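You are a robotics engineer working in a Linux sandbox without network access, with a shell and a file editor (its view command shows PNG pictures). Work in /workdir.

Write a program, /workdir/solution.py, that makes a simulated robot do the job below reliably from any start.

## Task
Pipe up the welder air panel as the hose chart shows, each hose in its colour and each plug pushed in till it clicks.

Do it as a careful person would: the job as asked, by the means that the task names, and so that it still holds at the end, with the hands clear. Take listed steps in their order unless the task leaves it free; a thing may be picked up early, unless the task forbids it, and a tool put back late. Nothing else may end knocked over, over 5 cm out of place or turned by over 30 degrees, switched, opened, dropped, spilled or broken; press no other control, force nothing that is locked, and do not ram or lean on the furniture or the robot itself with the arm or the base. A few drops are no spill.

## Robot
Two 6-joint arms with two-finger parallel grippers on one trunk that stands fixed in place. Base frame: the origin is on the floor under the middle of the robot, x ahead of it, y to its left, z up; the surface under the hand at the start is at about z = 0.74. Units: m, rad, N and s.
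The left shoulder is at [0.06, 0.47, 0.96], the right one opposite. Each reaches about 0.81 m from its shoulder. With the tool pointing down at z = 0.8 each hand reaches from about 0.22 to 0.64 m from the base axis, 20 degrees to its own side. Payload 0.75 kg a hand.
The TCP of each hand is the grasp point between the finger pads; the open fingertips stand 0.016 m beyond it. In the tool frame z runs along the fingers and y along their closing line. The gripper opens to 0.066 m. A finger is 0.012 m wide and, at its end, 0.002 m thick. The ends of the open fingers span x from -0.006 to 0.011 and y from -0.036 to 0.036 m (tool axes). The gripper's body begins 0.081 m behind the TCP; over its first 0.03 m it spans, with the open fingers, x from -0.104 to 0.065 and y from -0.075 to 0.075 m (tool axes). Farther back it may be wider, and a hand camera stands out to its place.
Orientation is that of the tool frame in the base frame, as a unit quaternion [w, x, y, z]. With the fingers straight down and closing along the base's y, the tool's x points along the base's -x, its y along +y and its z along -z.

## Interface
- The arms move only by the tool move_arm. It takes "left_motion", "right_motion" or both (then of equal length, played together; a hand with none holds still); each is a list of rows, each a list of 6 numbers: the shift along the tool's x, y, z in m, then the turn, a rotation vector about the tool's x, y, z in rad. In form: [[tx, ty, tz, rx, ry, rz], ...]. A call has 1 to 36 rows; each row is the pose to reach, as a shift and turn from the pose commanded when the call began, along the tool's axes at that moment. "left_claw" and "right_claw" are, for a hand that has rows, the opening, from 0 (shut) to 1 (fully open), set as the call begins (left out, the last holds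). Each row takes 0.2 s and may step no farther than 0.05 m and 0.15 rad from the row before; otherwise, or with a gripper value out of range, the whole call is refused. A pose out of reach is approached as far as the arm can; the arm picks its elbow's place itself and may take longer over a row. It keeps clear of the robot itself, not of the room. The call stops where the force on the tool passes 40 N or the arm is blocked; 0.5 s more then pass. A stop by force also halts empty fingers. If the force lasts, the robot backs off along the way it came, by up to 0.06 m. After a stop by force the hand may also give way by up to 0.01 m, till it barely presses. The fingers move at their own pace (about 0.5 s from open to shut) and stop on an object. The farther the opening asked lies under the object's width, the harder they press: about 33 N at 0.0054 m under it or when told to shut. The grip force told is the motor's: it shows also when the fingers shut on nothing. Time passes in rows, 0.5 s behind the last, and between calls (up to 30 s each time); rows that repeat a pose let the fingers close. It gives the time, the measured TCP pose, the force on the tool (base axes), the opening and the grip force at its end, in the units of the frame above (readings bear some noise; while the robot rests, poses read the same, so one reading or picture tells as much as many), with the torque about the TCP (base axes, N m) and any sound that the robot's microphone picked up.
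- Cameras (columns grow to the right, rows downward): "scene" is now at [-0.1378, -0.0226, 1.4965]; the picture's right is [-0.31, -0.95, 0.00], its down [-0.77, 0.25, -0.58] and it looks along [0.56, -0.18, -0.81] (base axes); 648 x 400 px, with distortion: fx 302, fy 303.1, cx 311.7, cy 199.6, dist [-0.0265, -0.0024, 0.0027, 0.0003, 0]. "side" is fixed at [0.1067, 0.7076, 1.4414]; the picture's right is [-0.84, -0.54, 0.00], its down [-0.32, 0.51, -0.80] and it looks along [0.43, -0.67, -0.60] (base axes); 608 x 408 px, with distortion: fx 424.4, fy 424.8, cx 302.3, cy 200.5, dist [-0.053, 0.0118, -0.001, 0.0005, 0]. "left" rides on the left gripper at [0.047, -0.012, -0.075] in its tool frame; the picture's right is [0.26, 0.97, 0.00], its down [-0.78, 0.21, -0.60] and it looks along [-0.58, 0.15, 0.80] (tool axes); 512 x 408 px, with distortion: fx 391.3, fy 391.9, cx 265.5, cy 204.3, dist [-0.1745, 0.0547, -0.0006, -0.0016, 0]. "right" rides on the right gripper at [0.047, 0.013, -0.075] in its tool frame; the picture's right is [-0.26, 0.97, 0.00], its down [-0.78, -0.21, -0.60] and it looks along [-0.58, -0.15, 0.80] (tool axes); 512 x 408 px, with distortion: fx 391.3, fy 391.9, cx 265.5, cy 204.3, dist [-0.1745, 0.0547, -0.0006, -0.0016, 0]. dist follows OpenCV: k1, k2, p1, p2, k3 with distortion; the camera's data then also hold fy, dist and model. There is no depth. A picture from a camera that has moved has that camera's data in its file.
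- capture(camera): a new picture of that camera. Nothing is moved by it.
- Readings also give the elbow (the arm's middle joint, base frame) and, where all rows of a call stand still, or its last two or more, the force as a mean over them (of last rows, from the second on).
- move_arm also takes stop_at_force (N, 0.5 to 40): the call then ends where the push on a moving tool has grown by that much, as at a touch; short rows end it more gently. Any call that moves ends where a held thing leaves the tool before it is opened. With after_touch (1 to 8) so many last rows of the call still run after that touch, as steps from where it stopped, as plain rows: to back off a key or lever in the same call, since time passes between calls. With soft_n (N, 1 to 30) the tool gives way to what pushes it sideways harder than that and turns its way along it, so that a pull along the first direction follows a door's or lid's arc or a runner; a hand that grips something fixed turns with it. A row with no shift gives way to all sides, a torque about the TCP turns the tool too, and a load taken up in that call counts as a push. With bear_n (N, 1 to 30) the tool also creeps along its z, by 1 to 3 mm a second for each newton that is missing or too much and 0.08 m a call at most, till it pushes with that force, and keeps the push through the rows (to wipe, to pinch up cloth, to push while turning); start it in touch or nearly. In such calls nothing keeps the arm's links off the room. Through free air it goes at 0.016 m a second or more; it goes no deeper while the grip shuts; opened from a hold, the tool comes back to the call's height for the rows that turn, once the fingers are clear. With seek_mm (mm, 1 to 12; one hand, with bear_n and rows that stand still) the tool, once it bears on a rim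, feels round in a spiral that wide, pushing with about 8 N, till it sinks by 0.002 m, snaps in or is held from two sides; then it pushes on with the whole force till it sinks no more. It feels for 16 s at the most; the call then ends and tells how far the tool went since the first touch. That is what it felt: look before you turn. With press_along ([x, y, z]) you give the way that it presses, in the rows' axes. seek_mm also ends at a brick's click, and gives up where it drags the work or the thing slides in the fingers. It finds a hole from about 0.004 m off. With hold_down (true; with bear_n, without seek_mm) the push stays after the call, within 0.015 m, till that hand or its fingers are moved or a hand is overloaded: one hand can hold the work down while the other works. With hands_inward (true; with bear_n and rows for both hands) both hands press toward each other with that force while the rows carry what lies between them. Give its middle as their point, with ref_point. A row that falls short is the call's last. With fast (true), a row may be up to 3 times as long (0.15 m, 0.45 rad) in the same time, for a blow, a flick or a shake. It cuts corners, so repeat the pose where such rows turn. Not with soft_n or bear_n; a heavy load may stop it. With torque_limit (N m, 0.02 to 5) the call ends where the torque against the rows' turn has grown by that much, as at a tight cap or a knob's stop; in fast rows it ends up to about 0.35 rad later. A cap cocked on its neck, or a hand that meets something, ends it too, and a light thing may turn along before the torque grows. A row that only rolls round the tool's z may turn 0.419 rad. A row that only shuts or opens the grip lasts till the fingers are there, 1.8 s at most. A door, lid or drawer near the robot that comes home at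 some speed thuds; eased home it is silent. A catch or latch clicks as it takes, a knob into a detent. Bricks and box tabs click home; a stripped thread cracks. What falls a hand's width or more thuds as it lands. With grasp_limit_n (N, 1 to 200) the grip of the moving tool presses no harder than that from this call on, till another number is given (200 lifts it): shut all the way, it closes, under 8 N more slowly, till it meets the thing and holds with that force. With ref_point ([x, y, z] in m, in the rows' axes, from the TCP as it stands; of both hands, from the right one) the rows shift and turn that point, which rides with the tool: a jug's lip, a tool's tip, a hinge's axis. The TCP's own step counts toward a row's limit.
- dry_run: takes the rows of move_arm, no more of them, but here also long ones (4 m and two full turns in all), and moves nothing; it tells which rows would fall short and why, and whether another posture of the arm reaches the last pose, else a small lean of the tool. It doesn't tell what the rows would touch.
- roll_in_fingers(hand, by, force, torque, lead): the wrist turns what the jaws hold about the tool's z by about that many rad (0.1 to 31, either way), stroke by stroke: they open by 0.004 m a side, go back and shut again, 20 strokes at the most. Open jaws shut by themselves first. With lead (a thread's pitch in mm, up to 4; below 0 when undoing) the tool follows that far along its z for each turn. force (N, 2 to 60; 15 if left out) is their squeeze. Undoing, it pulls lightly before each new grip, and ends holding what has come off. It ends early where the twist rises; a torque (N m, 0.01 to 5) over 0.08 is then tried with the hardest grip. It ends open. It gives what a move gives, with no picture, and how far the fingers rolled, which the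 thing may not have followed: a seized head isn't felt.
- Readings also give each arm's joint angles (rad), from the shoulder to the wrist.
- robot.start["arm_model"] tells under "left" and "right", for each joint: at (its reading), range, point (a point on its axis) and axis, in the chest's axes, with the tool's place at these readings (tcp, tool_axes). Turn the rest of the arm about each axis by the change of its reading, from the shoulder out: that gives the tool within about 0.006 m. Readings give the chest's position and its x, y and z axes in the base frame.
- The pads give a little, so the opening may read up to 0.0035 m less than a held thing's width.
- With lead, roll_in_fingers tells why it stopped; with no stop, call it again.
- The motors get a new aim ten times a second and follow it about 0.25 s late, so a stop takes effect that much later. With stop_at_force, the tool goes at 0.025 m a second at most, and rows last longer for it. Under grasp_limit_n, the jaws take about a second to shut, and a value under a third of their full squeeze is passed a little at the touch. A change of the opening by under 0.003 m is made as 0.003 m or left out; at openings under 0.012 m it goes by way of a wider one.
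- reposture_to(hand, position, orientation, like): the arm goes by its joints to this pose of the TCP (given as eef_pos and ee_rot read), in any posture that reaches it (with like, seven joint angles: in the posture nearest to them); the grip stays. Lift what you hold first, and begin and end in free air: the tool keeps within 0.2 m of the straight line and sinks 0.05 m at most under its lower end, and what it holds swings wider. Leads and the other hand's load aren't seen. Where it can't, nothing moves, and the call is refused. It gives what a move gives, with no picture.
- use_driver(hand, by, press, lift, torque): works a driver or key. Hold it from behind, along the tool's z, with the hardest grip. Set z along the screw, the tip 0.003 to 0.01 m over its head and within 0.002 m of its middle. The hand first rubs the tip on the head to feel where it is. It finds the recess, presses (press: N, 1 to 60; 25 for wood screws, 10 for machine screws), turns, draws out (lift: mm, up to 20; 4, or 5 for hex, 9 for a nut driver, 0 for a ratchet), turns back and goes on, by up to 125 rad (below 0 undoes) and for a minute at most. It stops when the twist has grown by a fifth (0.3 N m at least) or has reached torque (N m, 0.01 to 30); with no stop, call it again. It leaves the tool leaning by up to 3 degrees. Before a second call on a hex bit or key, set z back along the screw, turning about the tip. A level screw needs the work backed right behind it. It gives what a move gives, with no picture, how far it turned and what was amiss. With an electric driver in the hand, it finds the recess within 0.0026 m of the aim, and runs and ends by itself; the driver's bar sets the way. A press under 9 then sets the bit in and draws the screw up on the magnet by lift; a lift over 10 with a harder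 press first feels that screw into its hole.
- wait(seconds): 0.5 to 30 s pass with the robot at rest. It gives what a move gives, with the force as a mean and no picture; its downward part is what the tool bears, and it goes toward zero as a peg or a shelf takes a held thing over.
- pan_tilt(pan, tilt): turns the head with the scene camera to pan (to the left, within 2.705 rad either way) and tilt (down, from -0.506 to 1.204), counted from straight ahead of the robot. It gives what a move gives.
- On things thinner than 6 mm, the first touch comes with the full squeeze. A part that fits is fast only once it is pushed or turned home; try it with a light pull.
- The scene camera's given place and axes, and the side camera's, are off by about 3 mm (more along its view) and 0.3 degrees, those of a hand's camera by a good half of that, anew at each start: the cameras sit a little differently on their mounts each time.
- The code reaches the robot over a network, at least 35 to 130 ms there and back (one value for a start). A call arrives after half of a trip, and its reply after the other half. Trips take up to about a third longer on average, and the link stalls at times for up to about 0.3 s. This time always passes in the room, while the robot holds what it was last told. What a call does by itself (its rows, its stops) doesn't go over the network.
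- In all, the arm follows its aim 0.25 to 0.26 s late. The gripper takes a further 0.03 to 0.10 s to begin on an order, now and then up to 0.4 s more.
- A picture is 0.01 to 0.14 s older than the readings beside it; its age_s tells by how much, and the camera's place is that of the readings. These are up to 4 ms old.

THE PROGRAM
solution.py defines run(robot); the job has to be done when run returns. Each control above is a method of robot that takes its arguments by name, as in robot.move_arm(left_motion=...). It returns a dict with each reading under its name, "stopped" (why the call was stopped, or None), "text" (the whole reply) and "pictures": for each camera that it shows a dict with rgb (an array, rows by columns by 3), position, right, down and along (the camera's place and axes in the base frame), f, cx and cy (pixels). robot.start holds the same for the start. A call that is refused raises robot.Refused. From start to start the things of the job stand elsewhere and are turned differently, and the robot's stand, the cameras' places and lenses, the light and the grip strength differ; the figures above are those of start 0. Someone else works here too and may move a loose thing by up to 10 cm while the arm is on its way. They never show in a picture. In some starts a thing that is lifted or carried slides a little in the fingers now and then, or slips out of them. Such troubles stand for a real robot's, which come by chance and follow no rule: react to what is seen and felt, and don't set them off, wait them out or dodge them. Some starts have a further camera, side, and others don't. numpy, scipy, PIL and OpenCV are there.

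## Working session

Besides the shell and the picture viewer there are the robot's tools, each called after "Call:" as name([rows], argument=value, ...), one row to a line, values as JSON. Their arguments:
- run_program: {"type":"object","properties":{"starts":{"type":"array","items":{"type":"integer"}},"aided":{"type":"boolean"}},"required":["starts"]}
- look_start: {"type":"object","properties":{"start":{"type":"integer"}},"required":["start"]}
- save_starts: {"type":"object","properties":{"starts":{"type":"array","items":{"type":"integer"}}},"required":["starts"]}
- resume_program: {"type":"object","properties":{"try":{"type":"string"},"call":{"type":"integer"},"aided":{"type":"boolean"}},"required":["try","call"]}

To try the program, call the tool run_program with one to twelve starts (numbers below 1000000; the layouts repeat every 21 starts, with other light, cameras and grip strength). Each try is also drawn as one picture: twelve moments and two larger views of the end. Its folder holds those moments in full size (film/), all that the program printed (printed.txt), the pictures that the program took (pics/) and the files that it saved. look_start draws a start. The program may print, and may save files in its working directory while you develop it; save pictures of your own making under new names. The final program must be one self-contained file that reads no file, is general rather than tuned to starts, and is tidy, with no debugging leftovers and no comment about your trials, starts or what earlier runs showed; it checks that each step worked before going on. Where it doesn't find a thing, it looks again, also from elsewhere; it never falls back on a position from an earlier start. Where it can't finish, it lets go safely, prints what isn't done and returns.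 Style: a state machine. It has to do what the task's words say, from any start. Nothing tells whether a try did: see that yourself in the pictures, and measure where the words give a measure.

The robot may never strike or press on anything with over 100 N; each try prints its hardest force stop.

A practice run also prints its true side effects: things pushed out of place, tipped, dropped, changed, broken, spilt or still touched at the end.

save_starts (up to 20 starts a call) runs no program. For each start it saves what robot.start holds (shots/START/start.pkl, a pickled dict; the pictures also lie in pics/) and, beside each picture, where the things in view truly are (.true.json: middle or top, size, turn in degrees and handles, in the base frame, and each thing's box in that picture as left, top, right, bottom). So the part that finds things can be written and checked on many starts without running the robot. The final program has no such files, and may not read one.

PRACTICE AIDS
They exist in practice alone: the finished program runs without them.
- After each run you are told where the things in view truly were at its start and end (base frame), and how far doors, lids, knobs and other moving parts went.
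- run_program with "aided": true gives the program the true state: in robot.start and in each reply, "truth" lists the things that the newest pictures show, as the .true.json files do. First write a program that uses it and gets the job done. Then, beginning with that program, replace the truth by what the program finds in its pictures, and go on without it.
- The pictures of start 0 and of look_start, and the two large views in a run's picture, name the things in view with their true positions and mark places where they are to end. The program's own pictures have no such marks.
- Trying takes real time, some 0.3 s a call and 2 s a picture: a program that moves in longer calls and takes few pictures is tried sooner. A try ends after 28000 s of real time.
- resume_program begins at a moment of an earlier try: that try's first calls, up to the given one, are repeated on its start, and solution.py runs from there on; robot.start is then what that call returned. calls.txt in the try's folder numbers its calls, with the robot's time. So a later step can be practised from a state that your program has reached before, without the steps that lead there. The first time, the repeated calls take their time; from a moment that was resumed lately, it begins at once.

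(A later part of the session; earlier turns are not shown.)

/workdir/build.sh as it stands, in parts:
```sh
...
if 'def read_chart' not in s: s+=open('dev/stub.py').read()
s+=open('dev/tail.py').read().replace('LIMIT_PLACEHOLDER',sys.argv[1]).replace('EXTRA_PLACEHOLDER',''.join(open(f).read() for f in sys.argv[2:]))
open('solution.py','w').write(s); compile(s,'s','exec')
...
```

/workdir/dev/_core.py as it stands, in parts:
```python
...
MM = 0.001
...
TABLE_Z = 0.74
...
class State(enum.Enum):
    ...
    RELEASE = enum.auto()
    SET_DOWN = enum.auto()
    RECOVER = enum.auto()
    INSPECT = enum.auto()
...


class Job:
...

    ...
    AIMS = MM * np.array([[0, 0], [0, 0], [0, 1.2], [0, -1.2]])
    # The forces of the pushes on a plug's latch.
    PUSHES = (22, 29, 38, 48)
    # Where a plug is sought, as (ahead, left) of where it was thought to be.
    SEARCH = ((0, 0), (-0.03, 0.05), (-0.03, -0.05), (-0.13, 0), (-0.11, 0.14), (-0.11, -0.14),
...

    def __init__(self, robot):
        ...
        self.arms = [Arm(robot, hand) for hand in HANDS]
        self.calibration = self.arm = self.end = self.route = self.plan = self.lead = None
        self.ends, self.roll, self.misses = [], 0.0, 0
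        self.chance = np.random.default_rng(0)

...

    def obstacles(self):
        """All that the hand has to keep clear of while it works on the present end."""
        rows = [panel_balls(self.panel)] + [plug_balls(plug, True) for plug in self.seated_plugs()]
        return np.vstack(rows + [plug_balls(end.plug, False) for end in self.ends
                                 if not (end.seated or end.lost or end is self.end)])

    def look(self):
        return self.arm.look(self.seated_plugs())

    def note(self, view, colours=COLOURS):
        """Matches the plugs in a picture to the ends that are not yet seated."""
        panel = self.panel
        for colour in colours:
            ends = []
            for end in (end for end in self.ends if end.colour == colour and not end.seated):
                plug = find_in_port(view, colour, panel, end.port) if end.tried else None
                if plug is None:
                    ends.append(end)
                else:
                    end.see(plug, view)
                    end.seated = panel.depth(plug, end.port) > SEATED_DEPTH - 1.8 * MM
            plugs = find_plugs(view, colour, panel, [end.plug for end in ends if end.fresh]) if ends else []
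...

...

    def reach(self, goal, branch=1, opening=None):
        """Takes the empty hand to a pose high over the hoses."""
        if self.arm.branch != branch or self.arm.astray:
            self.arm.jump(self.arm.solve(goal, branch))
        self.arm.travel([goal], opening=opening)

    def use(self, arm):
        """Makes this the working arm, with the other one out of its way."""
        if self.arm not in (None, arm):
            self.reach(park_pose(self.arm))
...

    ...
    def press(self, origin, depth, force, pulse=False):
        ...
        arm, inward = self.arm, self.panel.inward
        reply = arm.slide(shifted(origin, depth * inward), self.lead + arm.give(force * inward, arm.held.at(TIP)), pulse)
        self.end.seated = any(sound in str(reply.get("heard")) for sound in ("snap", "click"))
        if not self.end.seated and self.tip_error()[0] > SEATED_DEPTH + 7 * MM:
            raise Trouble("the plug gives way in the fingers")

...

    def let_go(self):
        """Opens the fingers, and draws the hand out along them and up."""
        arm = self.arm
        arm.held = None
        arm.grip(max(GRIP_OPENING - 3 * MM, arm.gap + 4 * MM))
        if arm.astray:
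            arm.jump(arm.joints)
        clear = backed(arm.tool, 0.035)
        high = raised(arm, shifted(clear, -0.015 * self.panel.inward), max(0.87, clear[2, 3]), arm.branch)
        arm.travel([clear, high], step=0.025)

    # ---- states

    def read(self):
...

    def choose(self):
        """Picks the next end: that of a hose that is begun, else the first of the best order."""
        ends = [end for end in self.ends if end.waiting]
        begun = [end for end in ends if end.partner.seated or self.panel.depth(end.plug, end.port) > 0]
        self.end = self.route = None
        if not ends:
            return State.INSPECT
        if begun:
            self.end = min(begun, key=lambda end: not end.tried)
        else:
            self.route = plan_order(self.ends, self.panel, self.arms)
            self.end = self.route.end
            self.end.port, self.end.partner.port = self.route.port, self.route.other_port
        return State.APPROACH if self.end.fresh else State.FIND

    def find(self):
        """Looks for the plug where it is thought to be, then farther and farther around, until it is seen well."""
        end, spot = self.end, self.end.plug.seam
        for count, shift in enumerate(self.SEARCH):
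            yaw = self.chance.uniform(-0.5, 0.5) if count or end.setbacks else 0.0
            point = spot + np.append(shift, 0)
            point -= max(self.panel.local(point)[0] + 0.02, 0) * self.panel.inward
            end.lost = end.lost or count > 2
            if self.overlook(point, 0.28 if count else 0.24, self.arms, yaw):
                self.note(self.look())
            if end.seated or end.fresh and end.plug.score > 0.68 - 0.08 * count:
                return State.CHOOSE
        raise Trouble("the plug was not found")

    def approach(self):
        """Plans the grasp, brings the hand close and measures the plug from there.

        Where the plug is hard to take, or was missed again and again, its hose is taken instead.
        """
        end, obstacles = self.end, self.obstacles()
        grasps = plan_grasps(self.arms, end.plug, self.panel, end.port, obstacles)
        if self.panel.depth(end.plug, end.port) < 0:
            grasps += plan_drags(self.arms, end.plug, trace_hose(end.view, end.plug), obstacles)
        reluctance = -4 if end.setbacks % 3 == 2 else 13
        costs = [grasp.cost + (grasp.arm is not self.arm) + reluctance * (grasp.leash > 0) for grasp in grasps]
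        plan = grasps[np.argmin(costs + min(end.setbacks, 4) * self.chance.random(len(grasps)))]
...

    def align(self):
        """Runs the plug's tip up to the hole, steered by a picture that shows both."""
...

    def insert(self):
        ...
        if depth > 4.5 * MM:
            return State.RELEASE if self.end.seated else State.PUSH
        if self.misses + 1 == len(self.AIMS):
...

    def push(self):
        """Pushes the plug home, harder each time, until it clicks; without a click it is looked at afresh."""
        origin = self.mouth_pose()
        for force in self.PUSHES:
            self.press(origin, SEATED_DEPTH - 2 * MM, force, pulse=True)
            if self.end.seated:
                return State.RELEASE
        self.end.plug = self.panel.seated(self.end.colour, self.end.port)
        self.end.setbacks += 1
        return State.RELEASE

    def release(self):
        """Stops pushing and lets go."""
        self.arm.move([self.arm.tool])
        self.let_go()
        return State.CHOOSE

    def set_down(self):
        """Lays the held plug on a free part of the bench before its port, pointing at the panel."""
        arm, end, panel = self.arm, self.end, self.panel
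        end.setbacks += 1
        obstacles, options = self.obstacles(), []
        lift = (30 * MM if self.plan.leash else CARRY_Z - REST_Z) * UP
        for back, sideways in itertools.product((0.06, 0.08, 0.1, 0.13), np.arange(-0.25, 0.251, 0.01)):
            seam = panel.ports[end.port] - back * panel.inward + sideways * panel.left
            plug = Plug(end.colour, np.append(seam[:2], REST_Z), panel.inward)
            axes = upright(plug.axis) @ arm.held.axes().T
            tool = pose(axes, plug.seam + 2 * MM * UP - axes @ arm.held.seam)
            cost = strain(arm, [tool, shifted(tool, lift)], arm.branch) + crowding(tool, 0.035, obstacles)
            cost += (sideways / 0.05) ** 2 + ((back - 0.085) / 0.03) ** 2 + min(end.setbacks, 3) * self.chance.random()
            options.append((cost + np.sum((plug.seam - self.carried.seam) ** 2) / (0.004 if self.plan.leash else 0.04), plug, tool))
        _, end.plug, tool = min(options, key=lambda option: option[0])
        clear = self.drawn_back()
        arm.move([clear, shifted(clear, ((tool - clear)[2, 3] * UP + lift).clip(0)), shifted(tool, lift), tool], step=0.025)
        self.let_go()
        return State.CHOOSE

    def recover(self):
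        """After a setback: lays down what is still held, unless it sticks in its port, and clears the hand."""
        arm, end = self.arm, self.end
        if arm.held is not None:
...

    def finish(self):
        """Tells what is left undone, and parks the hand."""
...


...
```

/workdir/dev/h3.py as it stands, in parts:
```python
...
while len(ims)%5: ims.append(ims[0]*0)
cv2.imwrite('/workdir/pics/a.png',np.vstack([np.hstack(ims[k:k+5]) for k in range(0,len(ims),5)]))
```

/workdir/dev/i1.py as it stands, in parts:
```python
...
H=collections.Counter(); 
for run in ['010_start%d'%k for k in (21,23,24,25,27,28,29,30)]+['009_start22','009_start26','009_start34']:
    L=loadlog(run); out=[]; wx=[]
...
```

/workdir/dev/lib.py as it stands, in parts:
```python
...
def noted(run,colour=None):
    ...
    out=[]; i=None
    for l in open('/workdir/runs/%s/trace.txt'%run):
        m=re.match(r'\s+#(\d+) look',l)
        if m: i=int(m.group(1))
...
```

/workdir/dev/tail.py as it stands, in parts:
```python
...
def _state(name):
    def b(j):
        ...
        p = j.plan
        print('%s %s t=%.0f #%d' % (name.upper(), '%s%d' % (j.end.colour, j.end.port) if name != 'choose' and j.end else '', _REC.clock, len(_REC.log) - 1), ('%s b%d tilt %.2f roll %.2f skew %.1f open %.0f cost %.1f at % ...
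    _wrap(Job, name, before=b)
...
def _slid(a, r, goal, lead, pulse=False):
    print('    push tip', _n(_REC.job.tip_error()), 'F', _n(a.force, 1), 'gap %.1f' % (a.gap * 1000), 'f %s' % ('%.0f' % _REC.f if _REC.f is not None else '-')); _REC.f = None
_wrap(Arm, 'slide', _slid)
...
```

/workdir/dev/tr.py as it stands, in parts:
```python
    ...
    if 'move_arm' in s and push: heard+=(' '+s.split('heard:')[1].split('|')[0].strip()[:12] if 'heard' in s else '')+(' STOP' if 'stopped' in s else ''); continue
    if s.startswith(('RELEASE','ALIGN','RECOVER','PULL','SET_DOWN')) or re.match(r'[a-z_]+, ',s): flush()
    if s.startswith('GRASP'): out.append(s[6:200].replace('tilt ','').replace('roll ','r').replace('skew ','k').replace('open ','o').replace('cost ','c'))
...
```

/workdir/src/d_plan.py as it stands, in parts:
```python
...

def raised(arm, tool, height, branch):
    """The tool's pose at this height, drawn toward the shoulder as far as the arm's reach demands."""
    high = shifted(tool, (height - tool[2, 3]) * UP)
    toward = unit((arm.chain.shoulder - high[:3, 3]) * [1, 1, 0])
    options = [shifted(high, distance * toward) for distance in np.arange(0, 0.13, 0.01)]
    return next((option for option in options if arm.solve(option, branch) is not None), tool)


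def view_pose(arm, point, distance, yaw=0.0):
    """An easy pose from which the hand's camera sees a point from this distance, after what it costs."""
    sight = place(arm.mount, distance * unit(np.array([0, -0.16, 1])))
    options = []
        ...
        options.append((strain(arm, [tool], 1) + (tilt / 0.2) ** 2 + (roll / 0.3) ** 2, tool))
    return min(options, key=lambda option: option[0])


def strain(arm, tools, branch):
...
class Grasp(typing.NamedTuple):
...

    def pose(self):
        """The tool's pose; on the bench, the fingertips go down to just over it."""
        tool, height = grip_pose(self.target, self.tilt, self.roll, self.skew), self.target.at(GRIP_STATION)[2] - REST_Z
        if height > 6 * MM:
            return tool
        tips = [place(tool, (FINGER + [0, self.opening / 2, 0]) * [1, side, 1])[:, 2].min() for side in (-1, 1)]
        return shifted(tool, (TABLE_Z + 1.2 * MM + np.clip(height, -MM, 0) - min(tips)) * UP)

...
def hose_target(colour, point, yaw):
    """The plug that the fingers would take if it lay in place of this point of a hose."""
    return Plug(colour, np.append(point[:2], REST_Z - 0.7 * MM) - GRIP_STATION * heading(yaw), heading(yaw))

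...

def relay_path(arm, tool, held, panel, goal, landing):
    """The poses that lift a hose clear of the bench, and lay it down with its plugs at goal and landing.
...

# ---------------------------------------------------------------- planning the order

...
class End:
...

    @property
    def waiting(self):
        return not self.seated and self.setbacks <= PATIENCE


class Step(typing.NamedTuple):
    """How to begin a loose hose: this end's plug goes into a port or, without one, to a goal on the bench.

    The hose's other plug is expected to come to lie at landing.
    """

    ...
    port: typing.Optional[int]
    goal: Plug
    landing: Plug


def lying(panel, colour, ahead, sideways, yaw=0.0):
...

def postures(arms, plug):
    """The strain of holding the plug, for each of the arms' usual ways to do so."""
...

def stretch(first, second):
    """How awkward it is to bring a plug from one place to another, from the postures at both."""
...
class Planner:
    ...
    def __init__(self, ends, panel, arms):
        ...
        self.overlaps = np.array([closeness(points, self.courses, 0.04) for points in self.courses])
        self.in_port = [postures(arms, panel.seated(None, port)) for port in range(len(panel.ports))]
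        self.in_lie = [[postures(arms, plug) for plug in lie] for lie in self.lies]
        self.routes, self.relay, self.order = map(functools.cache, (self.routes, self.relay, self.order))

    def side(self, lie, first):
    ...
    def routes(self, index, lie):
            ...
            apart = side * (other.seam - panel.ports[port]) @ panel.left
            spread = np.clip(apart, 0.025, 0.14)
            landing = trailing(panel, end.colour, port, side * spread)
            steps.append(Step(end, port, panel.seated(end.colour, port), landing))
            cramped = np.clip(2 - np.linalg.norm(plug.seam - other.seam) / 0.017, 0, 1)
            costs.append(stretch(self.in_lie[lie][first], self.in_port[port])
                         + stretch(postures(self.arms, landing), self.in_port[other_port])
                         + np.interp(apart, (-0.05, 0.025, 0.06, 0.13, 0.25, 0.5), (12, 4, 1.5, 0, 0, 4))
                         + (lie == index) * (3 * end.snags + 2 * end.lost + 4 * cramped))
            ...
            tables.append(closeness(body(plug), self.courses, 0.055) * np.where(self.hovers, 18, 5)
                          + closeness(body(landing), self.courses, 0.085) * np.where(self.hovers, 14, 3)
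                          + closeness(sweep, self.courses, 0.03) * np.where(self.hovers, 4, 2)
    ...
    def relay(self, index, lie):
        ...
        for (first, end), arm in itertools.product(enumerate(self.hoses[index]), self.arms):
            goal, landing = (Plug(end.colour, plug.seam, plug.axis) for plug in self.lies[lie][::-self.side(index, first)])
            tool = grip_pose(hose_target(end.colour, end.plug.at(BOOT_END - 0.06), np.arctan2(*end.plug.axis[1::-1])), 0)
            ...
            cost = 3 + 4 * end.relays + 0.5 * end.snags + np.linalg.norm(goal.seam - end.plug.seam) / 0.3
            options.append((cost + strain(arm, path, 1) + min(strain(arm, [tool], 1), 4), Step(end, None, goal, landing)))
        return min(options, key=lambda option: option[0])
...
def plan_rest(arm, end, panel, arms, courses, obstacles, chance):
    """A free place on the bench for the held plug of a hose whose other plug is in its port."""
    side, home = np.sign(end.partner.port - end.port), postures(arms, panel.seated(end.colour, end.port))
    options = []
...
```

```bash
cd /workdir; cat > dev/ed.py <<'E'
def sub(path, old, new, count=1):
    path='/workdir/'+path; s=open(path).read(); assert s.count(old)>=1, (path, old[:60]); open(path,'w').write(s.replace(old,new,count))
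def cut(path, start, stop, new):
    path='/workdir/'+path; s=open(path).read(); a=s.index(start); b=s.index(stop,a) if stop else len(s); open(path,'w').write(s[:a]+new+s[b:])
E
cd dev; python - <<'E'
from ed import *
f='src/e_job.py'
sub(f,"    SET_DOWN = enum.auto()\n","    RELAY = enum.auto()\n    SET_DOWN = enum.auto()\n")
sub(f,"""    # The forces of the pushes on a plug's latch.
    PUSHES = (22, 29, 38, 48)
""","""    # The forces of the pushes on a plug's latch, before and after the fingers have taken a new hold.
    PUSHES = ((24, 32, 41), (27, 37, 48))
""")
sub(f,"""        self.calibration = self.arm = self.end = self.route = self.plan = self.lead = None
        self.ends, self.roll, self.misses = [], 0.0, 0
""","""        self.calibration = self.arm = self.end = self.step = self.plan = self.lead = None
        self.ends, self.views, self.roll, self.misses = [], [], 0.0, 0
""")
cut(f,"    def obstacles(self)","    def note(","""    def obstacles(self):
        \"\"\"The panel and the plugs that the hand has to keep clear of while it works on the present end.\"\"\"
        rows = [panel_balls(self.panel)] + [plug_balls(plug, True) for plug in self.seated_plugs()]
        return np.vstack(rows + [plug_balls(end.plug, False) for end in self.ends
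                                 if not (end.seated or end.lost or end is self.end)])

    def strands(self):
        \"\"\"The other hoses around the present plug, as obstacles; those that come from a port may run high.\"\"\"
        heights = {colour: 0.018 for colour in COLOURS if colour != self.end.colour}
        heights.update({end.colour: 0.075 for end in self.ends if end.seated and end.colour in heights
                        and np.linalg.norm(end.plug.seam - self.end.plug.seam) < 0.25})
        return balls(find_strands(self.views, self.panel, self.end.plug.seam, heights), 0.0, 0.2)

    def look(self):
        self.views = self.views[-7:] + [self.arm.look(self.seated_plugs())]
        return self.views[-1]

""")
sub(f,"end.seated = panel.depth(plug, end.port) > SEATED_DEPTH - 1.8 * MM","end.seated = end.pushes > 1 and panel.depth(plug, end.port) > SEATED_DEPTH - 1.8 * MM")
cut(f,"    def reach(self","    def use(self","""    def reach(self, goal, branch=1, opening=None):
        \"\"\"Takes the empty hand to a pose high over the hoses.\"\"\"
        if self.arm.astray:
            self.arm.jump(self.arm.joints)
        if self.arm.branch != branch:
            self.arm.jump(self.arm.solve(goal, branch))
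        self.arm.travel([goal], opening=opening)

""")
sub(f,"""        reply = arm.slide(shifted(origin, depth * inward), self.lead + arm.give(force * inward, arm.held.at(TIP)), pulse)
        self.end.seated = any(sound in str(reply.get("heard")) for sound in ("snap", "click"))
        if not self.end.seated and self.tip_error()[0] > SEATED_DEPTH + 7 * MM:
""","""        arm.slide(shifted(origin, depth * inward), self.lead + arm.give(force * inward, arm.held.at(TIP)), pulse)
        if not arm.clicked and self.tip_error()[0] > SEATED_DEPTH + 7 * MM:
""")
cut(f,"    def let_go(self","    # ---- states","""    def let_go(self):
        \"\"\"Opens the fingers, and draws the hand out along them and up. A plug that has clicked is seated.\"\"\"
        arm, end = self.arm, self.end
        arm.grip(max(GRIP_OPENING - 3 * MM, arm.gap + 4 * MM))
        if arm.clicked and arm.held is not None:
            end.seated, end.plug = True, self.panel.seated(end.colour, end.port)
        arm.held = None
        if arm.astray:
            arm.jump(arm.joints)
        clear = backed(arm.tool, np.clip((CARRY_Z - arm.tool[2, 3]) / -arm.tool[2, 2], 0.01, 0.08))
        arm.travel([clear, raised(arm, clear, max(0.88, clear[2, 3]), arm.branch)], step=0.022)

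""")
cut(f,"    def choose(self","    def align(self",'''    def choose(self):
        """Picks the next end: that of a hose that is begun, else the first of the best plan."""
        ends = [end for end in self.ends if end.waiting]
        begun = [end for end in ends if not end.partner.waiting or self.panel.depth(end.plug, end.port) > 0]
        self.end = self.step = None
        if not ends:
            return State.INSPECT
        if begun:
            self.end = min(begun, key=lambda end: not end.tried)
        else:
            self.step = Planner(self.ends, self.panel, self.arms).next_step()
            self.end = end = self.step.end
            if self.step.port == end.partner.port:
                end.port, end.partner.port = end.partner.port, end.port
        return State.APPROACH if self.end.fresh and self.end.looks else State.FIND

    def find(self):
        """Looks for the plug where it is thought to be, then farther and farther around, until it is seen well."""
        end, spot = self.end, self.end.plug.at(-0.04)
        end.fresh = False
        for count, shift in enumerate(self.SEARCH):
            yaw = (0, 0.5, -0.5)[end.looks % 3] + self.chance.uniform(-0.2, 0.2) * bool(end.snags)
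            point = spot + np.append(shift, 0)
            point -= max(self.panel.local(point)[0] + 0.03, 0) * self.panel.inward
            end.lost, end.looks = end.lost or count > 2, end.looks + 1
            if self.overlook(point, 0.27, self.arms, yaw):
                self.note(self.look())
            if end.seated or end.fresh and end.plug.score > 0.68 - 0.08 * count:
                return State.CHOOSE
        raise Trouble("the plug was not found")

    def approach(self):
        """Plans the grasp, brings the hand close and measures the plug from there.

        The hose is taken instead to lay it elsewhere: by plan, or because its second plug is hard to take.
        """
        end, obstacles = self.end, np.vstack([self.obstacles(), self.strands()])
        relaying, grasps = self.step is not None and self.step.port is None, []
        if not relaying:
            grasps += plan_grasps(self.arms, end.plug, self.panel, end.port, obstacles)
        if relaying or end.partner.seated and self.panel.depth(end.plug, end.port) < 0:
            strand, length = trace_hose(end.view, end.plug, 0.1), RELAY_LEASH if relaying else 0.03
            grasps += plan_leashes([self.step.arm] if relaying else self.arms, end.plug, strand, length, obstacles)
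        reluctance = -4 if end.snags > 1 else 12 + 4 * end.relays
        costs = [grasp.cost + (grasp.arm is not self.arm) + reluctance * (grasp.leash > 0) for grasp in grasps]
        plan = grasps[np.argmin(costs + min(end.snags, 4) * self.chance.random(len(grasps)))]
        if end.looks < 2 and (plan.cost > 9 or plan.leash and not relaying):
            return State.FIND
        if plan.cost == np.inf or self.step is not None and plan.cost > 15 + 3 * end.setbacks:
            raise Trouble("there is no room for the fingers")

        self.use(plan.arm)
        arm, near = plan.arm, backed(plan.pose(), 0.04)
        high = raised(arm, backed(near, 0.03), near[2, 3] + 0.075, plan.branch)
        if arm.astray or arm.branch != plan.branch or np.linalg.norm((arm.tool - near)[:2, 3]) > 0.15:
            self.reach(raised(arm, high, high[2, 3] + 0.03, plan.branch), plan.branch)
        arm.travel([high, backed(near, 0.02), near], opening=plan.opening + 12 * MM)
        before = end.plug
        self.note(self.look(), [end.colour])
        if end.seated:
            return State.RELEASE
        if np.linalg.norm(end.plug.seam - before.seam) > 8 * MM or end.plug.axis @ before.axis < 0.97:
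            raise Trouble("the plug is not where it was")
        self.plan = plan if plan.leash else plan._replace(target=end.plug)
        return State.GRASP

    def grasp(self):
        """Goes down along the fingers and closes them on the plug's sleeve, or on its hose."""
        arm, plan, goal = self.arm, self.plan, self.plan.pose()
        self.views, arm.clicked = [], False
        for end in self.ends:
            end.fresh, end.looks = False, 0
        arm.travel([backed(goal, 0.025), backed(goal, 0.015)], step=0.016, opening=plan.opening)
        arm.feel([backed(goal, back * MM) for back in (8, 4, 1.5, -0.5) + (-2.5, -4) * plan.on_bench])
        arm.grip(0)
        if not (2.5 * MM < arm.gap < 7.5 * MM if plan.leash else abs(arm.gap - GRIP_GAP) < 0.8 * MM):
            raise Trouble(f"the fingers closed to {arm.gap / MM:.1f} mm")
        held = plan.target.moved(np.linalg.inv(goal if plan.on_bench else arm.tool))
        axis = unit(held.axis * [1, 0, 1])
        arm.held = Plug(held.colour, held.at(GRIP_STATION) * [1, 0, 1] + (plan.leash - GRIP_STATION) * axis, axis)
        self.roll, self.misses = plan.roll, 0
        if plan.leash:
            return State.SET_DOWN if self.step is None else State.RELAY
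        depth = self.panel.depth(plan.target, self.end.port)
        if depth > 6 * MM and self.end.setbacks % 2:
            arm.move([shifted(arm.tool, 1.5 * MM * self.panel.inward)])
            return State.INSERT
        return State.ALIGN if depth > 0 else State.CARRY

    def carry(self):
        """Draws the plug clear, lifts it over the hoses and brings it in front of its port."""
        arm, end, panel = self.arm, self.end, self.panel
        cost, self.roll = plan_insertion(arm, arm.branch, arm.held, panel, end.port, self.obstacles())
        if cost > 12 + 3 * end.setbacks:
            return State.SET_DOWN
        clear, ready = self.drawn_back(), self.glide_pose(-0.028)
        over = shifted(ready, (CARRY_Z - panel.middle[2]) * UP - 0.012 * panel.inward)
        if self.step is not None:
            end.partner.plug = self.step.landing
        arm.travel([clear, shifted(clear, (CARRY_Z - place(clear, arm.held.seam)[2]) * UP), over, ready], step=0.024)
        self.check_hold()
        return State.ALIGN

''')
sub(f,"return State.RELEASE if self.end.seated else State.PUSH","return State.RELEASE if self.arm.clicked else State.PUSH")
cut(f,"    def push(self","    def finish(self",'''    def push(self):
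        """Pushes the plug home, harder each time, until it clicks.

        A new hold frees a plug that binds; one that still gives no click is looked at afresh.
        """
        arm, end = self.arm, self.end
        origin, depth = self.mouth_pose(), SEATED_DEPTH - 2 * MM
        for forces in self.PUSHES:
            if forces is not self.PUSHES[0]:
                arm.move([arm.tool])
                arm.grip(TIGHT_OPENING)
                arm.grip(0)
                origin, depth, self.lead = arm.tool, 2 * MM, arm.lead
            for force in forces:
                self.press(origin, depth, force, pulse=True)
                if arm.clicked:
                    return State.RELEASE
        end.plug, end.pushes = self.panel.seated(end.colour, end.port), end.pushes + 1
        end.set_back()
        return State.RELEASE

    def release(self):
        """Stops pushing and lets go."""
        self.arm.move([self.arm.tool])
        self.let_go()
        return State.CHOOSE

    def relay(self):
        """Lifts the hose clear of the bench and lays it down in its new lane."""
        arm, end, step = self.arm, self.end, self.step
        path = relay_path(arm, arm.tool, arm.held, self.panel, step.goal, step.landing)
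        end.relays = end.partner.relays = end.relays + 1
        end.snags = end.partner.snags = 0
        arm.travel(path[:3], step=0.025)
        end.plug, end.partner.plug = step.goal, step.landing
        arm.move(path[3:], step=0.02)
        self.let_go()
        self.step = None
        return State.FIND

    def set_down(self):
        """Lays the held plug on the bench: on a free place if its hose is begun, else where it came from."""
        arm, end, panel, leash = self.arm, self.end, self.panel, self.plan.leash
        end.set_back()
        end.plug = self.plan.target
        if end.partner.seated or not self.plan.on_bench:
            courses = [course(other.plug, other.partner.plug) for other in self.ends
                       if other.port < other.partner.port and end not in (other, other.partner)]
            end.plug = plan_rest(arm, end, panel, self.arms, courses, self.obstacles(), self.chance)
        clear = self.drawn_back()
        if leash:
            end.relays, end.snags = end.relays + 1, 0
            back = np.clip(arm.tool[0, 3] - 0.28, 0, leash + 0.03)
            clear = shifted(arm.tool, back * (0.4 * UP - self.plan.target.axis))
        goal = holding(arm.held, end.plug, 3 * MM)
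        overhead = [shifted(tool, max(CARRY_Z + leash / 3 - tool[2, 3], 0) * UP) for tool in (clear, goal)]
        arm.move([clear, *overhead, goal], step=0.02)
        self.let_go()
        return State.CHOOSE

    def recover(self):
        """After a setback: lays down what is still held, unless it sticks in its port, and clears the hand."""
        arm, end = self.arm, self.end
        if arm.held is not None and not arm.clicked:
            end.plug = self.carried
            if arm.gap > 2 * MM and not 4.5 * MM < self.panel.depth(end.plug, end.port) < SEATED_DEPTH + 8 * MM:
                with contextlib.suppress(Trouble, self.robot.Refused):
                    return self.set_down()
        if end is not None:
            end.set_back()
            end.fresh = False
        if arm.held is not None or arm.tool[2, 3] < 0.86:
            self.let_go()
        return State.CHOOSE

    def inspect(self):
        """Looks along the ports; where one is empty or its plug is not home, that end is taken up again."""
        for ports in np.split(np.arange(len(self.panel.ports)), 4)[::self.arm.side]:
            doubts = [end for end in self.ends if end.seated and end.port in ports]
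            for yaw in (0, 0.3, -0.3):
                if doubts and self.overlook(np.mean([end.plug.seam for end in doubts], axis=0), 0.22, self.arms, yaw):
                    view = self.look()
                    view.open = view.bare
                    plugs = [find_in_port(view, end.colour, self.panel, end.port) for end in doubts]
                    doubts = [end for end, plug in zip(doubts, plugs)
                              if plug is None or self.panel.depth(plug, end.port) < SEATED_DEPTH - 2.6 * MM]
            for end in doubts:
                end.seated = end.fresh = False
                end.set_back()
        self.views = []
        return State.CHOOSE if any(end.waiting for end in self.ends) else State.FINISH

''')
f='src/d_plan.py'
sub(f,'''    def pose(self):
        """The tool's pose; on the bench, the fingertips go down to just over it."""
        tool, height = grip_pose(self.target, self.tilt, self.roll, self.skew), self.target.at(GRIP_STATION)[2] - REST_Z
        if height > 6 * MM:
            return tool
''','''    @property
    def on_bench(self):
        return bool(self.target.at(GRIP_STATION)[2] < REST_Z + 6 * MM)

    def pose(self):
        """The tool's pose; on the bench, the fingertips go down to just over it."""
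        tool = grip_pose(self.target, self.tilt, self.roll, self.skew)
        if not self.on_bench:
            return tool
''')
sub(f,"(TABLE_Z + 1.2 * MM + np.clip(height, -MM, 0) - min(tips))","(TABLE_Z + 1.2 * MM - min(tips))")
sub(f,"""    goal: Plug
    landing: Plug
""","""    goal: Plug
    landing: Plug
    arm: typing.Optional[Arm] = None
""")
sub(f,"Step(end, None, goal, landing)))","Step(end, None, goal, landing, arm)))")
sub(f,"REST_Z - 0.7 * MM","REST_Z")
f='dev/tail.py'
sub(f,"('' if j.route is None else ' land %s over %.0f' % (_loc(j.route.landing), 1000 * np.linalg.norm(j.route.detour)))","('' if j.step is None else ' land %s over 0' % _loc(j.step.landing))")
sub(f,"""    print('    push tip',""","""    if a.held is None: return print('    feel err', _n((a.tool - goal)[:3, 3]), 'z %.1f' % (1000 * a.tool[2, 3]), 'F', _n(a.force, 1, 0))
    print('    push tip',""")
E
cat > o1.py <<'E'
from lib import *
import _core
def scene(s):
    st=pickle.load(open('/workdir/shots/%d/start.pkl'%s,'rb')); arms=[Arm(Fake(st),h) for h in HANDS]
    P=Panel(*find_panel(View(st['pictures']['scene']))); ends=[]
    rng=np.random.default_rng(s)
    for (c,ports),y in zip([('red',(1,2)),('blue',(0,3)),('yellow',(4,7)),('green',(8,10)),('black',(5,6)),('red',(12,15)),('yellow',(9,11)),('blue',(13,14))],np.arange(0.37,-0.4,-0.106)):
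        a,b=(End(c,p,P) for p in ports); a.partner,b.partner=b,a; ends+=[a,b]; ax=heading(rng.normal()*0.2); m=np.array([rng.uniform(0.37,0.5),P.middle[1]+y+rng.normal()*0.015,REST_Z])
        for e,sg in ((a,1),(b,-1)): e.plug=Plug(c,m+sg*0.024*upright(ax)[:,1],ax); e.lost=False
    return arms,P,ends
def play(s):
    arms,P,ends=scene(s); out=[]; t=time.time()
    for k in range(16):
        if all(e.seated for e in ends): break
        pl=Planner(ends,P,arms); r=pl.next_step(); e=r.end; base=pl.order(tuple(range(len(pl.hoses))))[0]
        if r.port is None:
            out.append('%s%d>%d'%(e.colour[:3].upper(),min(e.port,e.partner.port),P.local((r.goal.seam+r.landing.seam)/2)[1]*1000)); e.plug,e.partner.plug=r.goal,r.landing; e.relays+=1; e.partner.relays+=1
        else:
            out.append('%s%d(%d)'%(e.colour[:3],r.port,P.local(r.landing.seam)[1]*1000)); e.seated=e.partner.seated=True
            for x in (e,e.partner): x.plug=P.seated(x.colour,x.port)
        if k==0 or r.port is not None and '>' in out[-2]: out[-1]+='[%.0f]'%base
    return '%d %.3f %s %.1fs'%(s,P.middle[1],' '.join(out),time.time()-t)
if __name__=='__main__':
    from multiprocessing import Pool
    for l in Pool(4).map(play,range(0,20,2)): print(l)
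E
nproc; OMP_NUM_THREADS=1 python o1.py
```

```text
2
0 0.003 RED1>420[90] RED12>-499 GRE8>500 yel7(161)[45] bla5(-23) gre8(-45) yel9(-202) blu13(-390) blu3(292) red2(394) red12(-353) 30.1s
2 -0.099 RED1>460[81] RED12>-499 GRE8>-139 yel7(161)[33] blu3(302) bla5(-23) gre8(-161) yel9(-202) blu13(-390) red2(395) red12(-353) 31.1s
4 0.097 RED1>500[113] RED12>-499 BLU0>380 BLA5>260 YEL9>-179 yel9(-203)[32] blu13(-395) gre10(23) yel7(156) bla6(203) blu3(353) red2(395) red12(-353) 41.9s
6 -0.049 RED1>420[95] RED12>-500 GRE8>-179 BLA5>-19 yel7(161)[32] blu3(308) bla5(-23) gre8(-161) yel9(-202) blu13(-391) red2(395) red12(-353) 34.9s
8 -0.099 RED1>420[115] RED12>-499 YEL4>180 GRE8>-179 yel7(161)[30] blu3(284) bla5(-23) gre8(-160) yel9(-202) blu13(-391) red2(394) red12(-353) 37.0s
10 -0.001 RED1>420[76] RED12>-499 YEL4>180 bla5(-23)[46] yel9(-202) blu13(-385) red12(-353) gre10(23) yel7(161) blu3(290) red2(394) 29.4s
12 -0.095 RED1>420[102] RED12>-499 GRE8>-179 yel7(161)[34] blu3(269) bla5(-23) gre8(-160) yel9(-202) blu13(-395) red2(395) red12(-353) 32.5s
14 -0.092 RED1>460[108] RED12>-499 YEL9>-259 YEL4>140 GRE8>-139 yel7(161)[32] blu3(302) bla5(-23) gre8(-160) yel9(-202) blu13(-390) red2(394) red12(-353) 39.3s
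16 0.055 RED1>540[90] BLU0>420 BLA5>300 GRE8>20 RED12>-459 yel9(-202)[28] gre10(23) yel7(160) blu13(-393) bla6(203) blu3(353) red2(395) red12(-353) 30.1s
18 0.045 RED1>500[87] RED12>-500 BLU0>380 BLA5>300 yel9(-202)[31] blu13(-393) gre10(23) yel7(161) bla6(203) blu3(353) red2(395) red12(-353) 21.0s
```

```bash
cd /workdir/dev; cat > o2.py <<'E'
from o1 import *
for s in (0,10):
    arms,P,ends=scene(s); pl=Planner(ends,P,arms); n=8; print(P.middle)
    for idx in (3,4):
        e=pl.hoses[idx][0]; print(e.colour,e.plug.seam,e.partner.plug.seam,e.plug.axis,[ '%d:%.0f%s'%(LANES[l-n]*1000,pl.relay(idx,l)[0],pl.relay(idx,l)[1].arm.hand[0]) for l in range(n+5,len(pl.lies)-5,2)])
arm=arms[1]
for z in (0.755,0.85,0.95,1.03):
  for tilt in (0,0.25,0.5):
    print(z,tilt,[ (x,max([y for y in np.arange(-0.1,0.2,0.01) if strain(arm,[pose(hold(AHEAD,tilt),(x,y,z))],1)<3],default=-1).round(2).item()) for x in (0.26,0.3,0.35,0.4,0.45,0.5)])
E
python o2.py
```

```text
[0.5532 0.003  0.79  ]
green [0.4821 0.0788 0.748 ] [0.4701 0.0323 0.748 ] [ 0.9681 -0.2504  0.    ] ['-379:infl', '-299:infl', '-219:infl', '-139:infl', '-59:infl', '20:infl', '100:7l', '180:4l', '260:4l', '340:4l']
black [ 0.3851 -0.0483  0.748 ] [ 0.3636 -0.0912  0.748 ] [ 0.8938 -0.4484  0.    ] ['-379:9r', '-299:9r', '-219:8r', '-139:8r', '-59:9r', '20:infl', '100:9l', '180:9l', '260:10l', '340:10l']
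[ 0.5495 -0.0014  0.79  ]
green [0.4795 0.0623 0.748 ] [0.4751 0.0145 0.748 ] [ 0.9959 -0.09    0.    ] ['-379:infl', '-299:infl', '-219:infl', '-139:infl', '-59:infl', '20:infl', '100:8l', '180:5l', '260:5l', '340:6l']
black [ 0.4696 -0.046   0.748 ] [ 0.4663 -0.0939  0.748 ] [ 0.9976 -0.0687  0.    ] ['-379:5r', '-299:4r', '-219:4r', '-139:4r', '-59:9r', '20:infl', '100:infl', '180:infl', '260:infl', '340:infl']
0.755 0 [(0.26, 0.07), (0.3, 0.05), (0.35, 0.03), (0.4, -0.01), (0.45, -0.05), (0.5, -0.1)]
0.755 0.25 [(0.26, 0.07), (0.3, 0.07), (0.35, 0.05), (0.4, 0.03), (0.45, -0.01), (0.5, -0.05)]Traceback (most recent call last):
  File "/workdir/dev/o2.py", line 9, in <module>
    print(z,tilt,[ (x,max([y for y in np.arange(-0.1,0.2,0.01) if strain(arm,[pose(hold(AHEAD,tilt),(x,y,z))],1)<3],default=-1).round(2).item()) for x in (0.26,0.3,0.35,0.4,0.45,0.5)])
                      ^^^^^^^^^^^^^^^^^^^^^^^^^^^^^^^^^^^^^^^^^^^^^^^^^^^^^^^^^^^^^^^^^^^^^^^^^^^^^^^^^^^^^^^^^^^^^^^^^^^^^^^^^^^^^^^
AttributeError: 'int' object has no attribute 'round'
```

```bash
cd /workdir/dev; cat > o2.py <<'E'
from o1 import *
arms,P,ends=scene(0)
arm=arms[1]; print(arm.chain.upper,arm.chain.fore,arm.chain.hand,arm.chain.shoulder)
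for z in (0.755,0.85,0.95,1.03):
  for tilt,roll in ((0,0),(0.3,0),(0.6,0),(0,0.3),(0.3,0.3),(0.3,0.5),(0.3,-0.3)):
    print(z,tilt,roll,' '.join('%4.0f'%(1000*max([y for y in np.arange(-0.2,0.25,0.01) if strain(arm,[pose(hold(AHEAD,tilt,roll),(x,y,z))],1)<3],default=-1)) for x in (0.26,0.3,0.35,0.4,0.45,0.5)))
E
python o2.py
```

```text
0.3058957011793399 0.29996306439293485 0.19971564785965068 [ 0.06   -0.47    0.9602]
0.755 0 0   70   50   30  -10  -50 -100
0.755 0.3 0 -1000   70   60   30    0  -40
0.755 0.6 0 -1000   80   70   50   30    0
0.755 0 0.3  130  110   80   50   10  -40
0.755 0.3 0.3 -1000  130  110   90   50   20
0.755 0.3 0.5 -1000  160  140  120   90   50
0.755 0.3 -0.3 -1000   20    0  -30  -60 -100
0.85 0 0   60   50   20  -10  -50 -110
0.85 0.3 0 -1000   70   50   30    0  -40
0.85 0.6 0 -1000   90   80   60   30    0
0.85 0 0.3  120  110   80   50   10  -40
0.85 0.3 0.3 -1000  130  110   80   50   10
0.85 0.3 0.5 -1000  170  150  120   90   50
0.85 0.3 -0.3 -1000   20    0  -30  -60 -100
0.95 0 0   40   20  -10  -40  -90 -150
0.95 0.3 0   60   50   30    0  -30  -70
0.95 0.6 0   80   70   60   40   10  -20
0.95 0 0.3  100   80   50   20  -20  -80
0.95 0.3 0.3  120  110   90   60   30  -10
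0.95 0.3 0.5  160  150  130  100   70   30
0.95 0.3 -0.3   10  -10  -30  -50  -90 -130
1.03 0 0    0  -20  -50  -90 -140 -1000
1.03 0.3 0   20   10  -10  -40  -70 -120
1.03 0.6 0   50   40   30   10  -20  -60
1.03 0 0.3   60   40   20  -20  -70 -140
1.03 0.3 0.3   90   70   50   20  -10  -60
1.03 0.3 0.5  130  120   90   70   30  -10
1.03 0.3 -0.3  -30  -40  -60  -90 -130 -170
```

```bash
cd /workdir/dev; python - <<'E'
from ed import *
f='src/d_plan.py'
cut(f,"def raised(","def view_pose(",'''def raised(arm, tool, height, branch):
    """The tool's pose at this height, its wrist drawn toward the shoulder as far as the arm's reach demands."""
    high = shifted(tool, (height - tool[2, 3]) * UP)
    away = unit((high[:3, 3] - arm.chain.shoulder) * [1, 1, 0])
    options = [pose(turn(lean * np.cross(away, UP)) @ high[:3, :3], high[:3, 3] - 0.25 * lean * away)
               for lean in np.arange(0, 0.55, 0.06)]
    costs = [strain(arm, [option], branch) + 2 * index for index, option in enumerate(options)]
    return options[np.argmin(costs)] if min(costs) < np.inf else tool


''')
cut(f,"def relay_path(","# ---------------------------------------------------------------- planning the order",'''def relay_path(arm, held, panel, goal, landing):
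    """The poses that lift a hose clear of the bench, and lay it down with its plugs at goal and landing.

    The other plug hangs below and comes down first; the hand then draws back and aside.
    """
    plug, lane = held.moved(arm.tool), panel.local(np.array([landing.seam, goal.seam]))
    spots = [Plug(plug.colour, plug.seam - (panel.local(plug.seam)[0] + 0.1) * panel.inward, plug.axis)]
    spots += [lying(panel, plug.colour, lane[1, 0] + ahead, np.interp(aside, (0, 1), lane[:, 1]))
              for ahead, aside in ((0.07, 0), (0.08, 0), (0.06, 0.3), (0.03, 0.8), (0, 1))]
    tools = [holding(held, spot, lift) for spot, lift in zip(spots, (RELAY_LIFT, RELAY_LIFT, 0.175, 0.125, 0.065, 5 * MM))]
    return [shifted(arm.tool, 0.04 * UP)] + [raised(arm, tool, tool[2, 3], 1) for tool in tools[:3]] + tools[3:]


''')
cut(f,"def postures(","def stretch(",'''def postures(arms, plug, rolls=(0.08,)):
    """The strain of holding the plug, for each of the arms' usual ways to do so, with the best of these rolls."""
    return np.array([min(strain(arm, [grip_pose(plug, tilt, -arm.side * roll)], branch) + (roll / 0.3) ** 2 for roll in rolls)
                     + (branch < 0) for arm in arms for tilt in (0.4, 0.6, 0.8) for branch in (1, -1)])


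def port_postures(arms, panel, port):
    return postures(arms, panel.seated(None, port), (-0.3, 0, 0.24, 0.48))


def leash_strain(arm, plug, lifts):
    """The strain of holding the hose behind a plug at these heights."""
    tools = [grip_pose(plug.moved(pose(position=(BOOT_END - length) * plug.axis)), tilt)
             for length in (0.045, RELAY_LEASH) for tilt in (0, 0.35)]
    return min(strain(arm, [shifted(tool, lift * UP) for lift in lifts], 1) for tool in tools)


''')
sub(f,"self.in_port = [postures(arms, panel.seated(None, port)) for port in range(len(panel.ports))]","self.in_port = [port_postures(arms, panel, port) for port in range(len(panel.ports))]")
sub(f,"""        self.routes, self.relay, self.order = map(functools.cache, (self.routes, self.relay, self.order))
""","""        self.on_leash = [[{arm: leash_strain(arm, plug, (0, 0.04 if plug.colour else 0.15)) for arm in arms} for plug in lie]
                         for lie in self.lies]
        self.trailing, self.routes, self.relay, self.order = map(functools.cache, (self.trailing, self.routes, self.relay, self.order))

    def trailing(self, port, spread):
        plug = trailing(self.panel, None, port, spread)
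        return plug, postures(self.arms, plug), closeness(body(plug), self.courses, 0.085)
""")
sub(f,"""            spread = np.clip(apart, 0.025, 0.14)
            landing = trailing(panel, end.colour, port, side * spread)
            steps.append(Step(end, port, panel.seated(end.colour, port), landing))
""","""            landing, on_landing, beside = self.trailing(port, side * np.clip(apart, 0.025, 0.14).round(2))
            steps.append(Step(end, port, panel.seated(end.colour, port), Plug(end.colour, landing.seam, landing.axis)))
""")
sub(f,"stretch(postures(self.arms, landing), self.in_port[other_port])","stretch(on_landing, self.in_port[other_port])")
sub(f,"+ closeness(body(landing), self.courses, 0.085) * np.where","+ beside * np.where")
sub(f,"(12, 4, 1.5, 0, 0, 4))","(12, 4, 1.5, 0, 0, 10))")
cut(f,"            goal, landing = (Plug(end.colour","        return min(options, key=lambda option: option[0])\n\n    def order","""            second = int(self.side(index, first) > 0)
            goal, landing = (Plug(end.colour, self.lies[lie][k].seam, self.panel.inward) for k in (second, 1 - second))
            cost = 3 + 4 * end.relays + 0.5 * end.snags + np.linalg.norm(goal.seam - end.plug.seam) / 0.3
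            cost += self.on_leash[index][first][arm] + self.on_leash[lie][second][arm]
            options.append((cost, Step(end, None, goal, landing, arm)))
""")
sub(f,"postures(arms, panel.seated(end.colour, end.port))","port_postures(arms, panel, end.port)")
sub('src/e_job.py',"relay_path(arm, arm.tool, arm.held,","relay_path(arm, arm.held,")
E
sed -i 's/Pool(4)/Pool(2)/; s/range(0,20,2)/range(0,20)/' o1.py; OMP_NUM_THREADS=1 python o1.py
```

```text
0 0.003 RED1>420[88] BLU13>-499 RED12>-379 BLU0>340 BLA5>260 GRE8>20 yel9(-202)[26] gre10(23) yel7(161) red12(-353) bla6(203) blu3(353) red2(394) blu13(-395) 15.2s
1 -0.001 RED1>420[83] RED12>-459 GRE8>-139 yel7(161)[23] bla5(-23) gre8(-160) yel9(-202) blu3(293) blu13(-385) red2(395) red12(-353) 10.0s
2 -0.099 RED1>460[77] RED12>-459 GRE8>-139 yel7(161)[28] blu3(303) bla5(-23) gre8(-161) yel9(-202) red2(395) blu13(-395) red12(-353) 9.9s
3 0.001 RED1>420[79] BLU13>-499 RED12>-379 GRE8>-179 yel7(161)[24] bla5(-23) gre8(-161) yel9(-203) red12(-353) blu3(283) red2(395) blu13(-395) 12.6s
4 0.097 RED1>420[88] RED12>-459 GRE8>-179 yel7(161)[30] bla5(-23) gre8(-161) yel9(-203) blu13(-395) blu3(283) red2(395) red12(-353) 10.2s
5 -0.095 RED1>420[75] BLU13>-499 RED12>-379 GRE8>-139 yel7(161)[24] blu3(293) bla5(-23) gre8(-160) yel9(-202) red12(-353) red2(395) blu13(-395) 11.6s
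6 -0.049 RED1>420[83] RED12>-459 GRE8>-139 yel7(161)[30] blu3(313) bla5(-23) gre8(-161) yel9(-202) blu13(-395) red2(395) red12(-353) 10.2s
7 0.049 RED1>420[86] BLU13>-459 RED12>-379 GRE8>-139 yel7(160)[23] bla5(-23) gre8(-160) yel9(-202) red12(-353) blu13(-395) blu3(272) red2(395) 12.5s
8 -0.099 RED1>420[90] RED12>-459 YEL4>140 GRE8>-179 yel7(161)[27] blu3(283) bla5(-23) gre8(-160) yel9(-202) red2(394) blu13(-395) red12(-353) 12.4s
9 -0.105 RED1>420[90] RED12>-419 GRE8>-139 yel7(161)[29] blu3(283) bla5(-23) gre8(-160) yel9(-202) blu13(-365) red2(394) red12(-353) 10.4s
10 -0.001 RED1>420[74] RED12>-459 GRE8>-179 yel7(161)[25] bla5(-23) gre8(-160) yel9(-202) blu3(293) blu13(-385) red2(394) red12(-353) 10.0s
11 0.001 RED1>420[79] GRE8>60 RED12>-499 GRE8>-179 yel7(161)[25] bla5(-23) gre8(-160) yel9(-202) blu13(-395) blu3(283) red2(395) red12(-353) 12.0s
12 -0.095 RED1>420[93] BLU13>-459 RED12>-339 GRE8>-179 yel7(161)[25] blu3(273) bla5(-23) gre8(-160) yel9(-202) red12(-353) red2(395) blu13(-395) 13.3s
13 -0.095 RED1>420[78] RED12>-459 GRE8>-139 yel7(161)[26] blu3(293) bla5(-23) gre8(-160) yel9(-202) blu13(-375) red2(395) red12(-353) 10.3s
14 -0.092 RED1>460[84] RED12>-459 YEL9>-259 YEL4>140 GRE8>-139 yel7(161)[27] blu3(303) bla5(-23) gre8(-160) yel9(-202) red2(394) blu13(-395) red12(-353) 14.4s
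15 -0.001 RED1>420[86] BLU13>-499 RED12>-379 GRE8>-139 yel7(161)[23] blu3(303) bla5(-23) gre8(-161) yel9(-203) red12(-353) red2(395) blu13(-395) 12.0s
16 0.055 RED1>460[82] BLU13>-459 RED12>-379 GRE8>-139 yel7(161)[23] bla5(-23) gre8(-160) yel9(-202) red12(-353) blu3(283) blu13(-395) red2(395) 12.5s
17 -0.097 RED1>420[87] RED12>-499 GRE8>-139 YEL4>140 yel7(161)[30] blu3(283) bla5(-23) gre8(-160) yel9(-203) blu13(-395) red2(395) red12(-353) 12.6s
18 0.045 RED1>420[82] RED12>-459 GRE8>-139 bla5(-23)[29] gre8(-160) yel9(-202) blu13(-395) yel7(161) blu3(303) red2(395) red12(-353) 10.1s
19 0.049 RED1>420[87] BLU0>300 BLU13>-500 BLA5>-59 RED12>-379 GRE8>-139 yel7(161)[22] bla5(-23) gre8(-160) yel9(-202) red12(-353) blu3(322) blu13(-395) red2(395) 15.4s
```

```bash
cd /workdir/dev; cat > i2.py <<'E'
from lib import *
import re
ims=[]
for k in (21,24,27,28,29,30):
    run='010_start%d'%k; lines=open('/workdir/runs/%s/trace.txt'%run).read().split('\n'); vs=[]; out=[]
    for n,l in enumerate(lines):
        m=re.match(r'\s+#(\d+) look',l)
        if m and 'held' not in l: vs.append(int(m.group(1)))
        m=re.match(r'GRASP ([a-z]+)(\d+) t=(\d+) #\d+ (\w) b(\S+) tilt (\S+) roll (\S+) skew (\S+) open (\d+) cost (\S+) at \[(\S+) (\S+) (\S+)\]/(\S+)/(\S+) s',l)
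        if m:
            use,vs=vs[-8:-1],[]
            if 'leash' in l or not use or float(m.group(13))>14: continue
            V=[getview(run,i) for i in use]; panel,d=V[-1][1:]; c=m.group(1); plug=asplug(panel,c,np.array([float(m.group(j)) for j in (11,12,13)]),float(m.group(14)),float(m.group(15)))
            H={x:0.018 for x in COLOURS if x!=c}; H.update({x:0.075 for x,p in d['seated'] if x!=c and np.linalg.norm(panel.ports[p]-plug.seam)<0.25})
            S=find_strands([v[0] for v in V],panel,plug.seam,H); g=Grasp(0,None,1,float(m.group(6)),float(m.group(7)),float(m.group(8)),float(m.group(9))*MM,plug)
            cost=crowding(g.pose(),g.opening,balls(S,0,0.2))
            nxt=[]
            for x in lines[n+1:]:
                if x.startswith('CHOOSE'): break
                if re.match(r'[a-z_]+, ',x): nxt.append(x[:5])
            out.append('%s%s:%.0f%s'%(c[:3],m.group(2),cost,'!'+nxt[0] if nxt else ''))
            if cost>8 or nxt and nxt[0]=='carry':
                v=V[-1][0]; im,dot=crop(v,v.project(plug.seam),(100,100),1); dot(v.project(plug.at(-0.007)),(255,0,255),24); cv2.putText(im,'%d %s'%(k,out[-1]),(3,16),0,0.5,(0,255,255),1); ims.append(im)
    print(k,' '.join(out))
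while len(ims)%8: ims.append(ims[0]*0)
cv2.imwrite('/workdir/pics/a.png',np.vstack([np.hstack(ims[k:k+8]) for k in range(0,len(ims),8)]))
E
python i2.py
```

```text
Traceback (most recent call last):
  File "/workdir/dev/i2.py", line 23, in <module>
    v=V[-1][0]; im,dot=crop(v,v.project(plug.seam),(100,100),1); dot(v.project(plug.at(-0.007)),(255,0,255),24); cv2.putText(im,'%d %s'%(k,out[-1]),(3,16),0,0.5,(0,255,255),1); ims.append(im)
                       ~~~~^^^^^^^^^^^^^^^^^^^^^^^^^^^^^^^^^^^^
  File "/workdir/dev/lib.py", line 34, in crop
    im=cv2.resize(im,None,fx=k,fy=k,interpolation=cv2.INTER_CUBIC); o=c-np.array(half)
cv2.error: OpenCV(4.12.0) /io/opencv/modules/imgproc/src/resize.cpp:4208: error: (-215:Assertion failed) !ssize.empty() in function 'resize'
```

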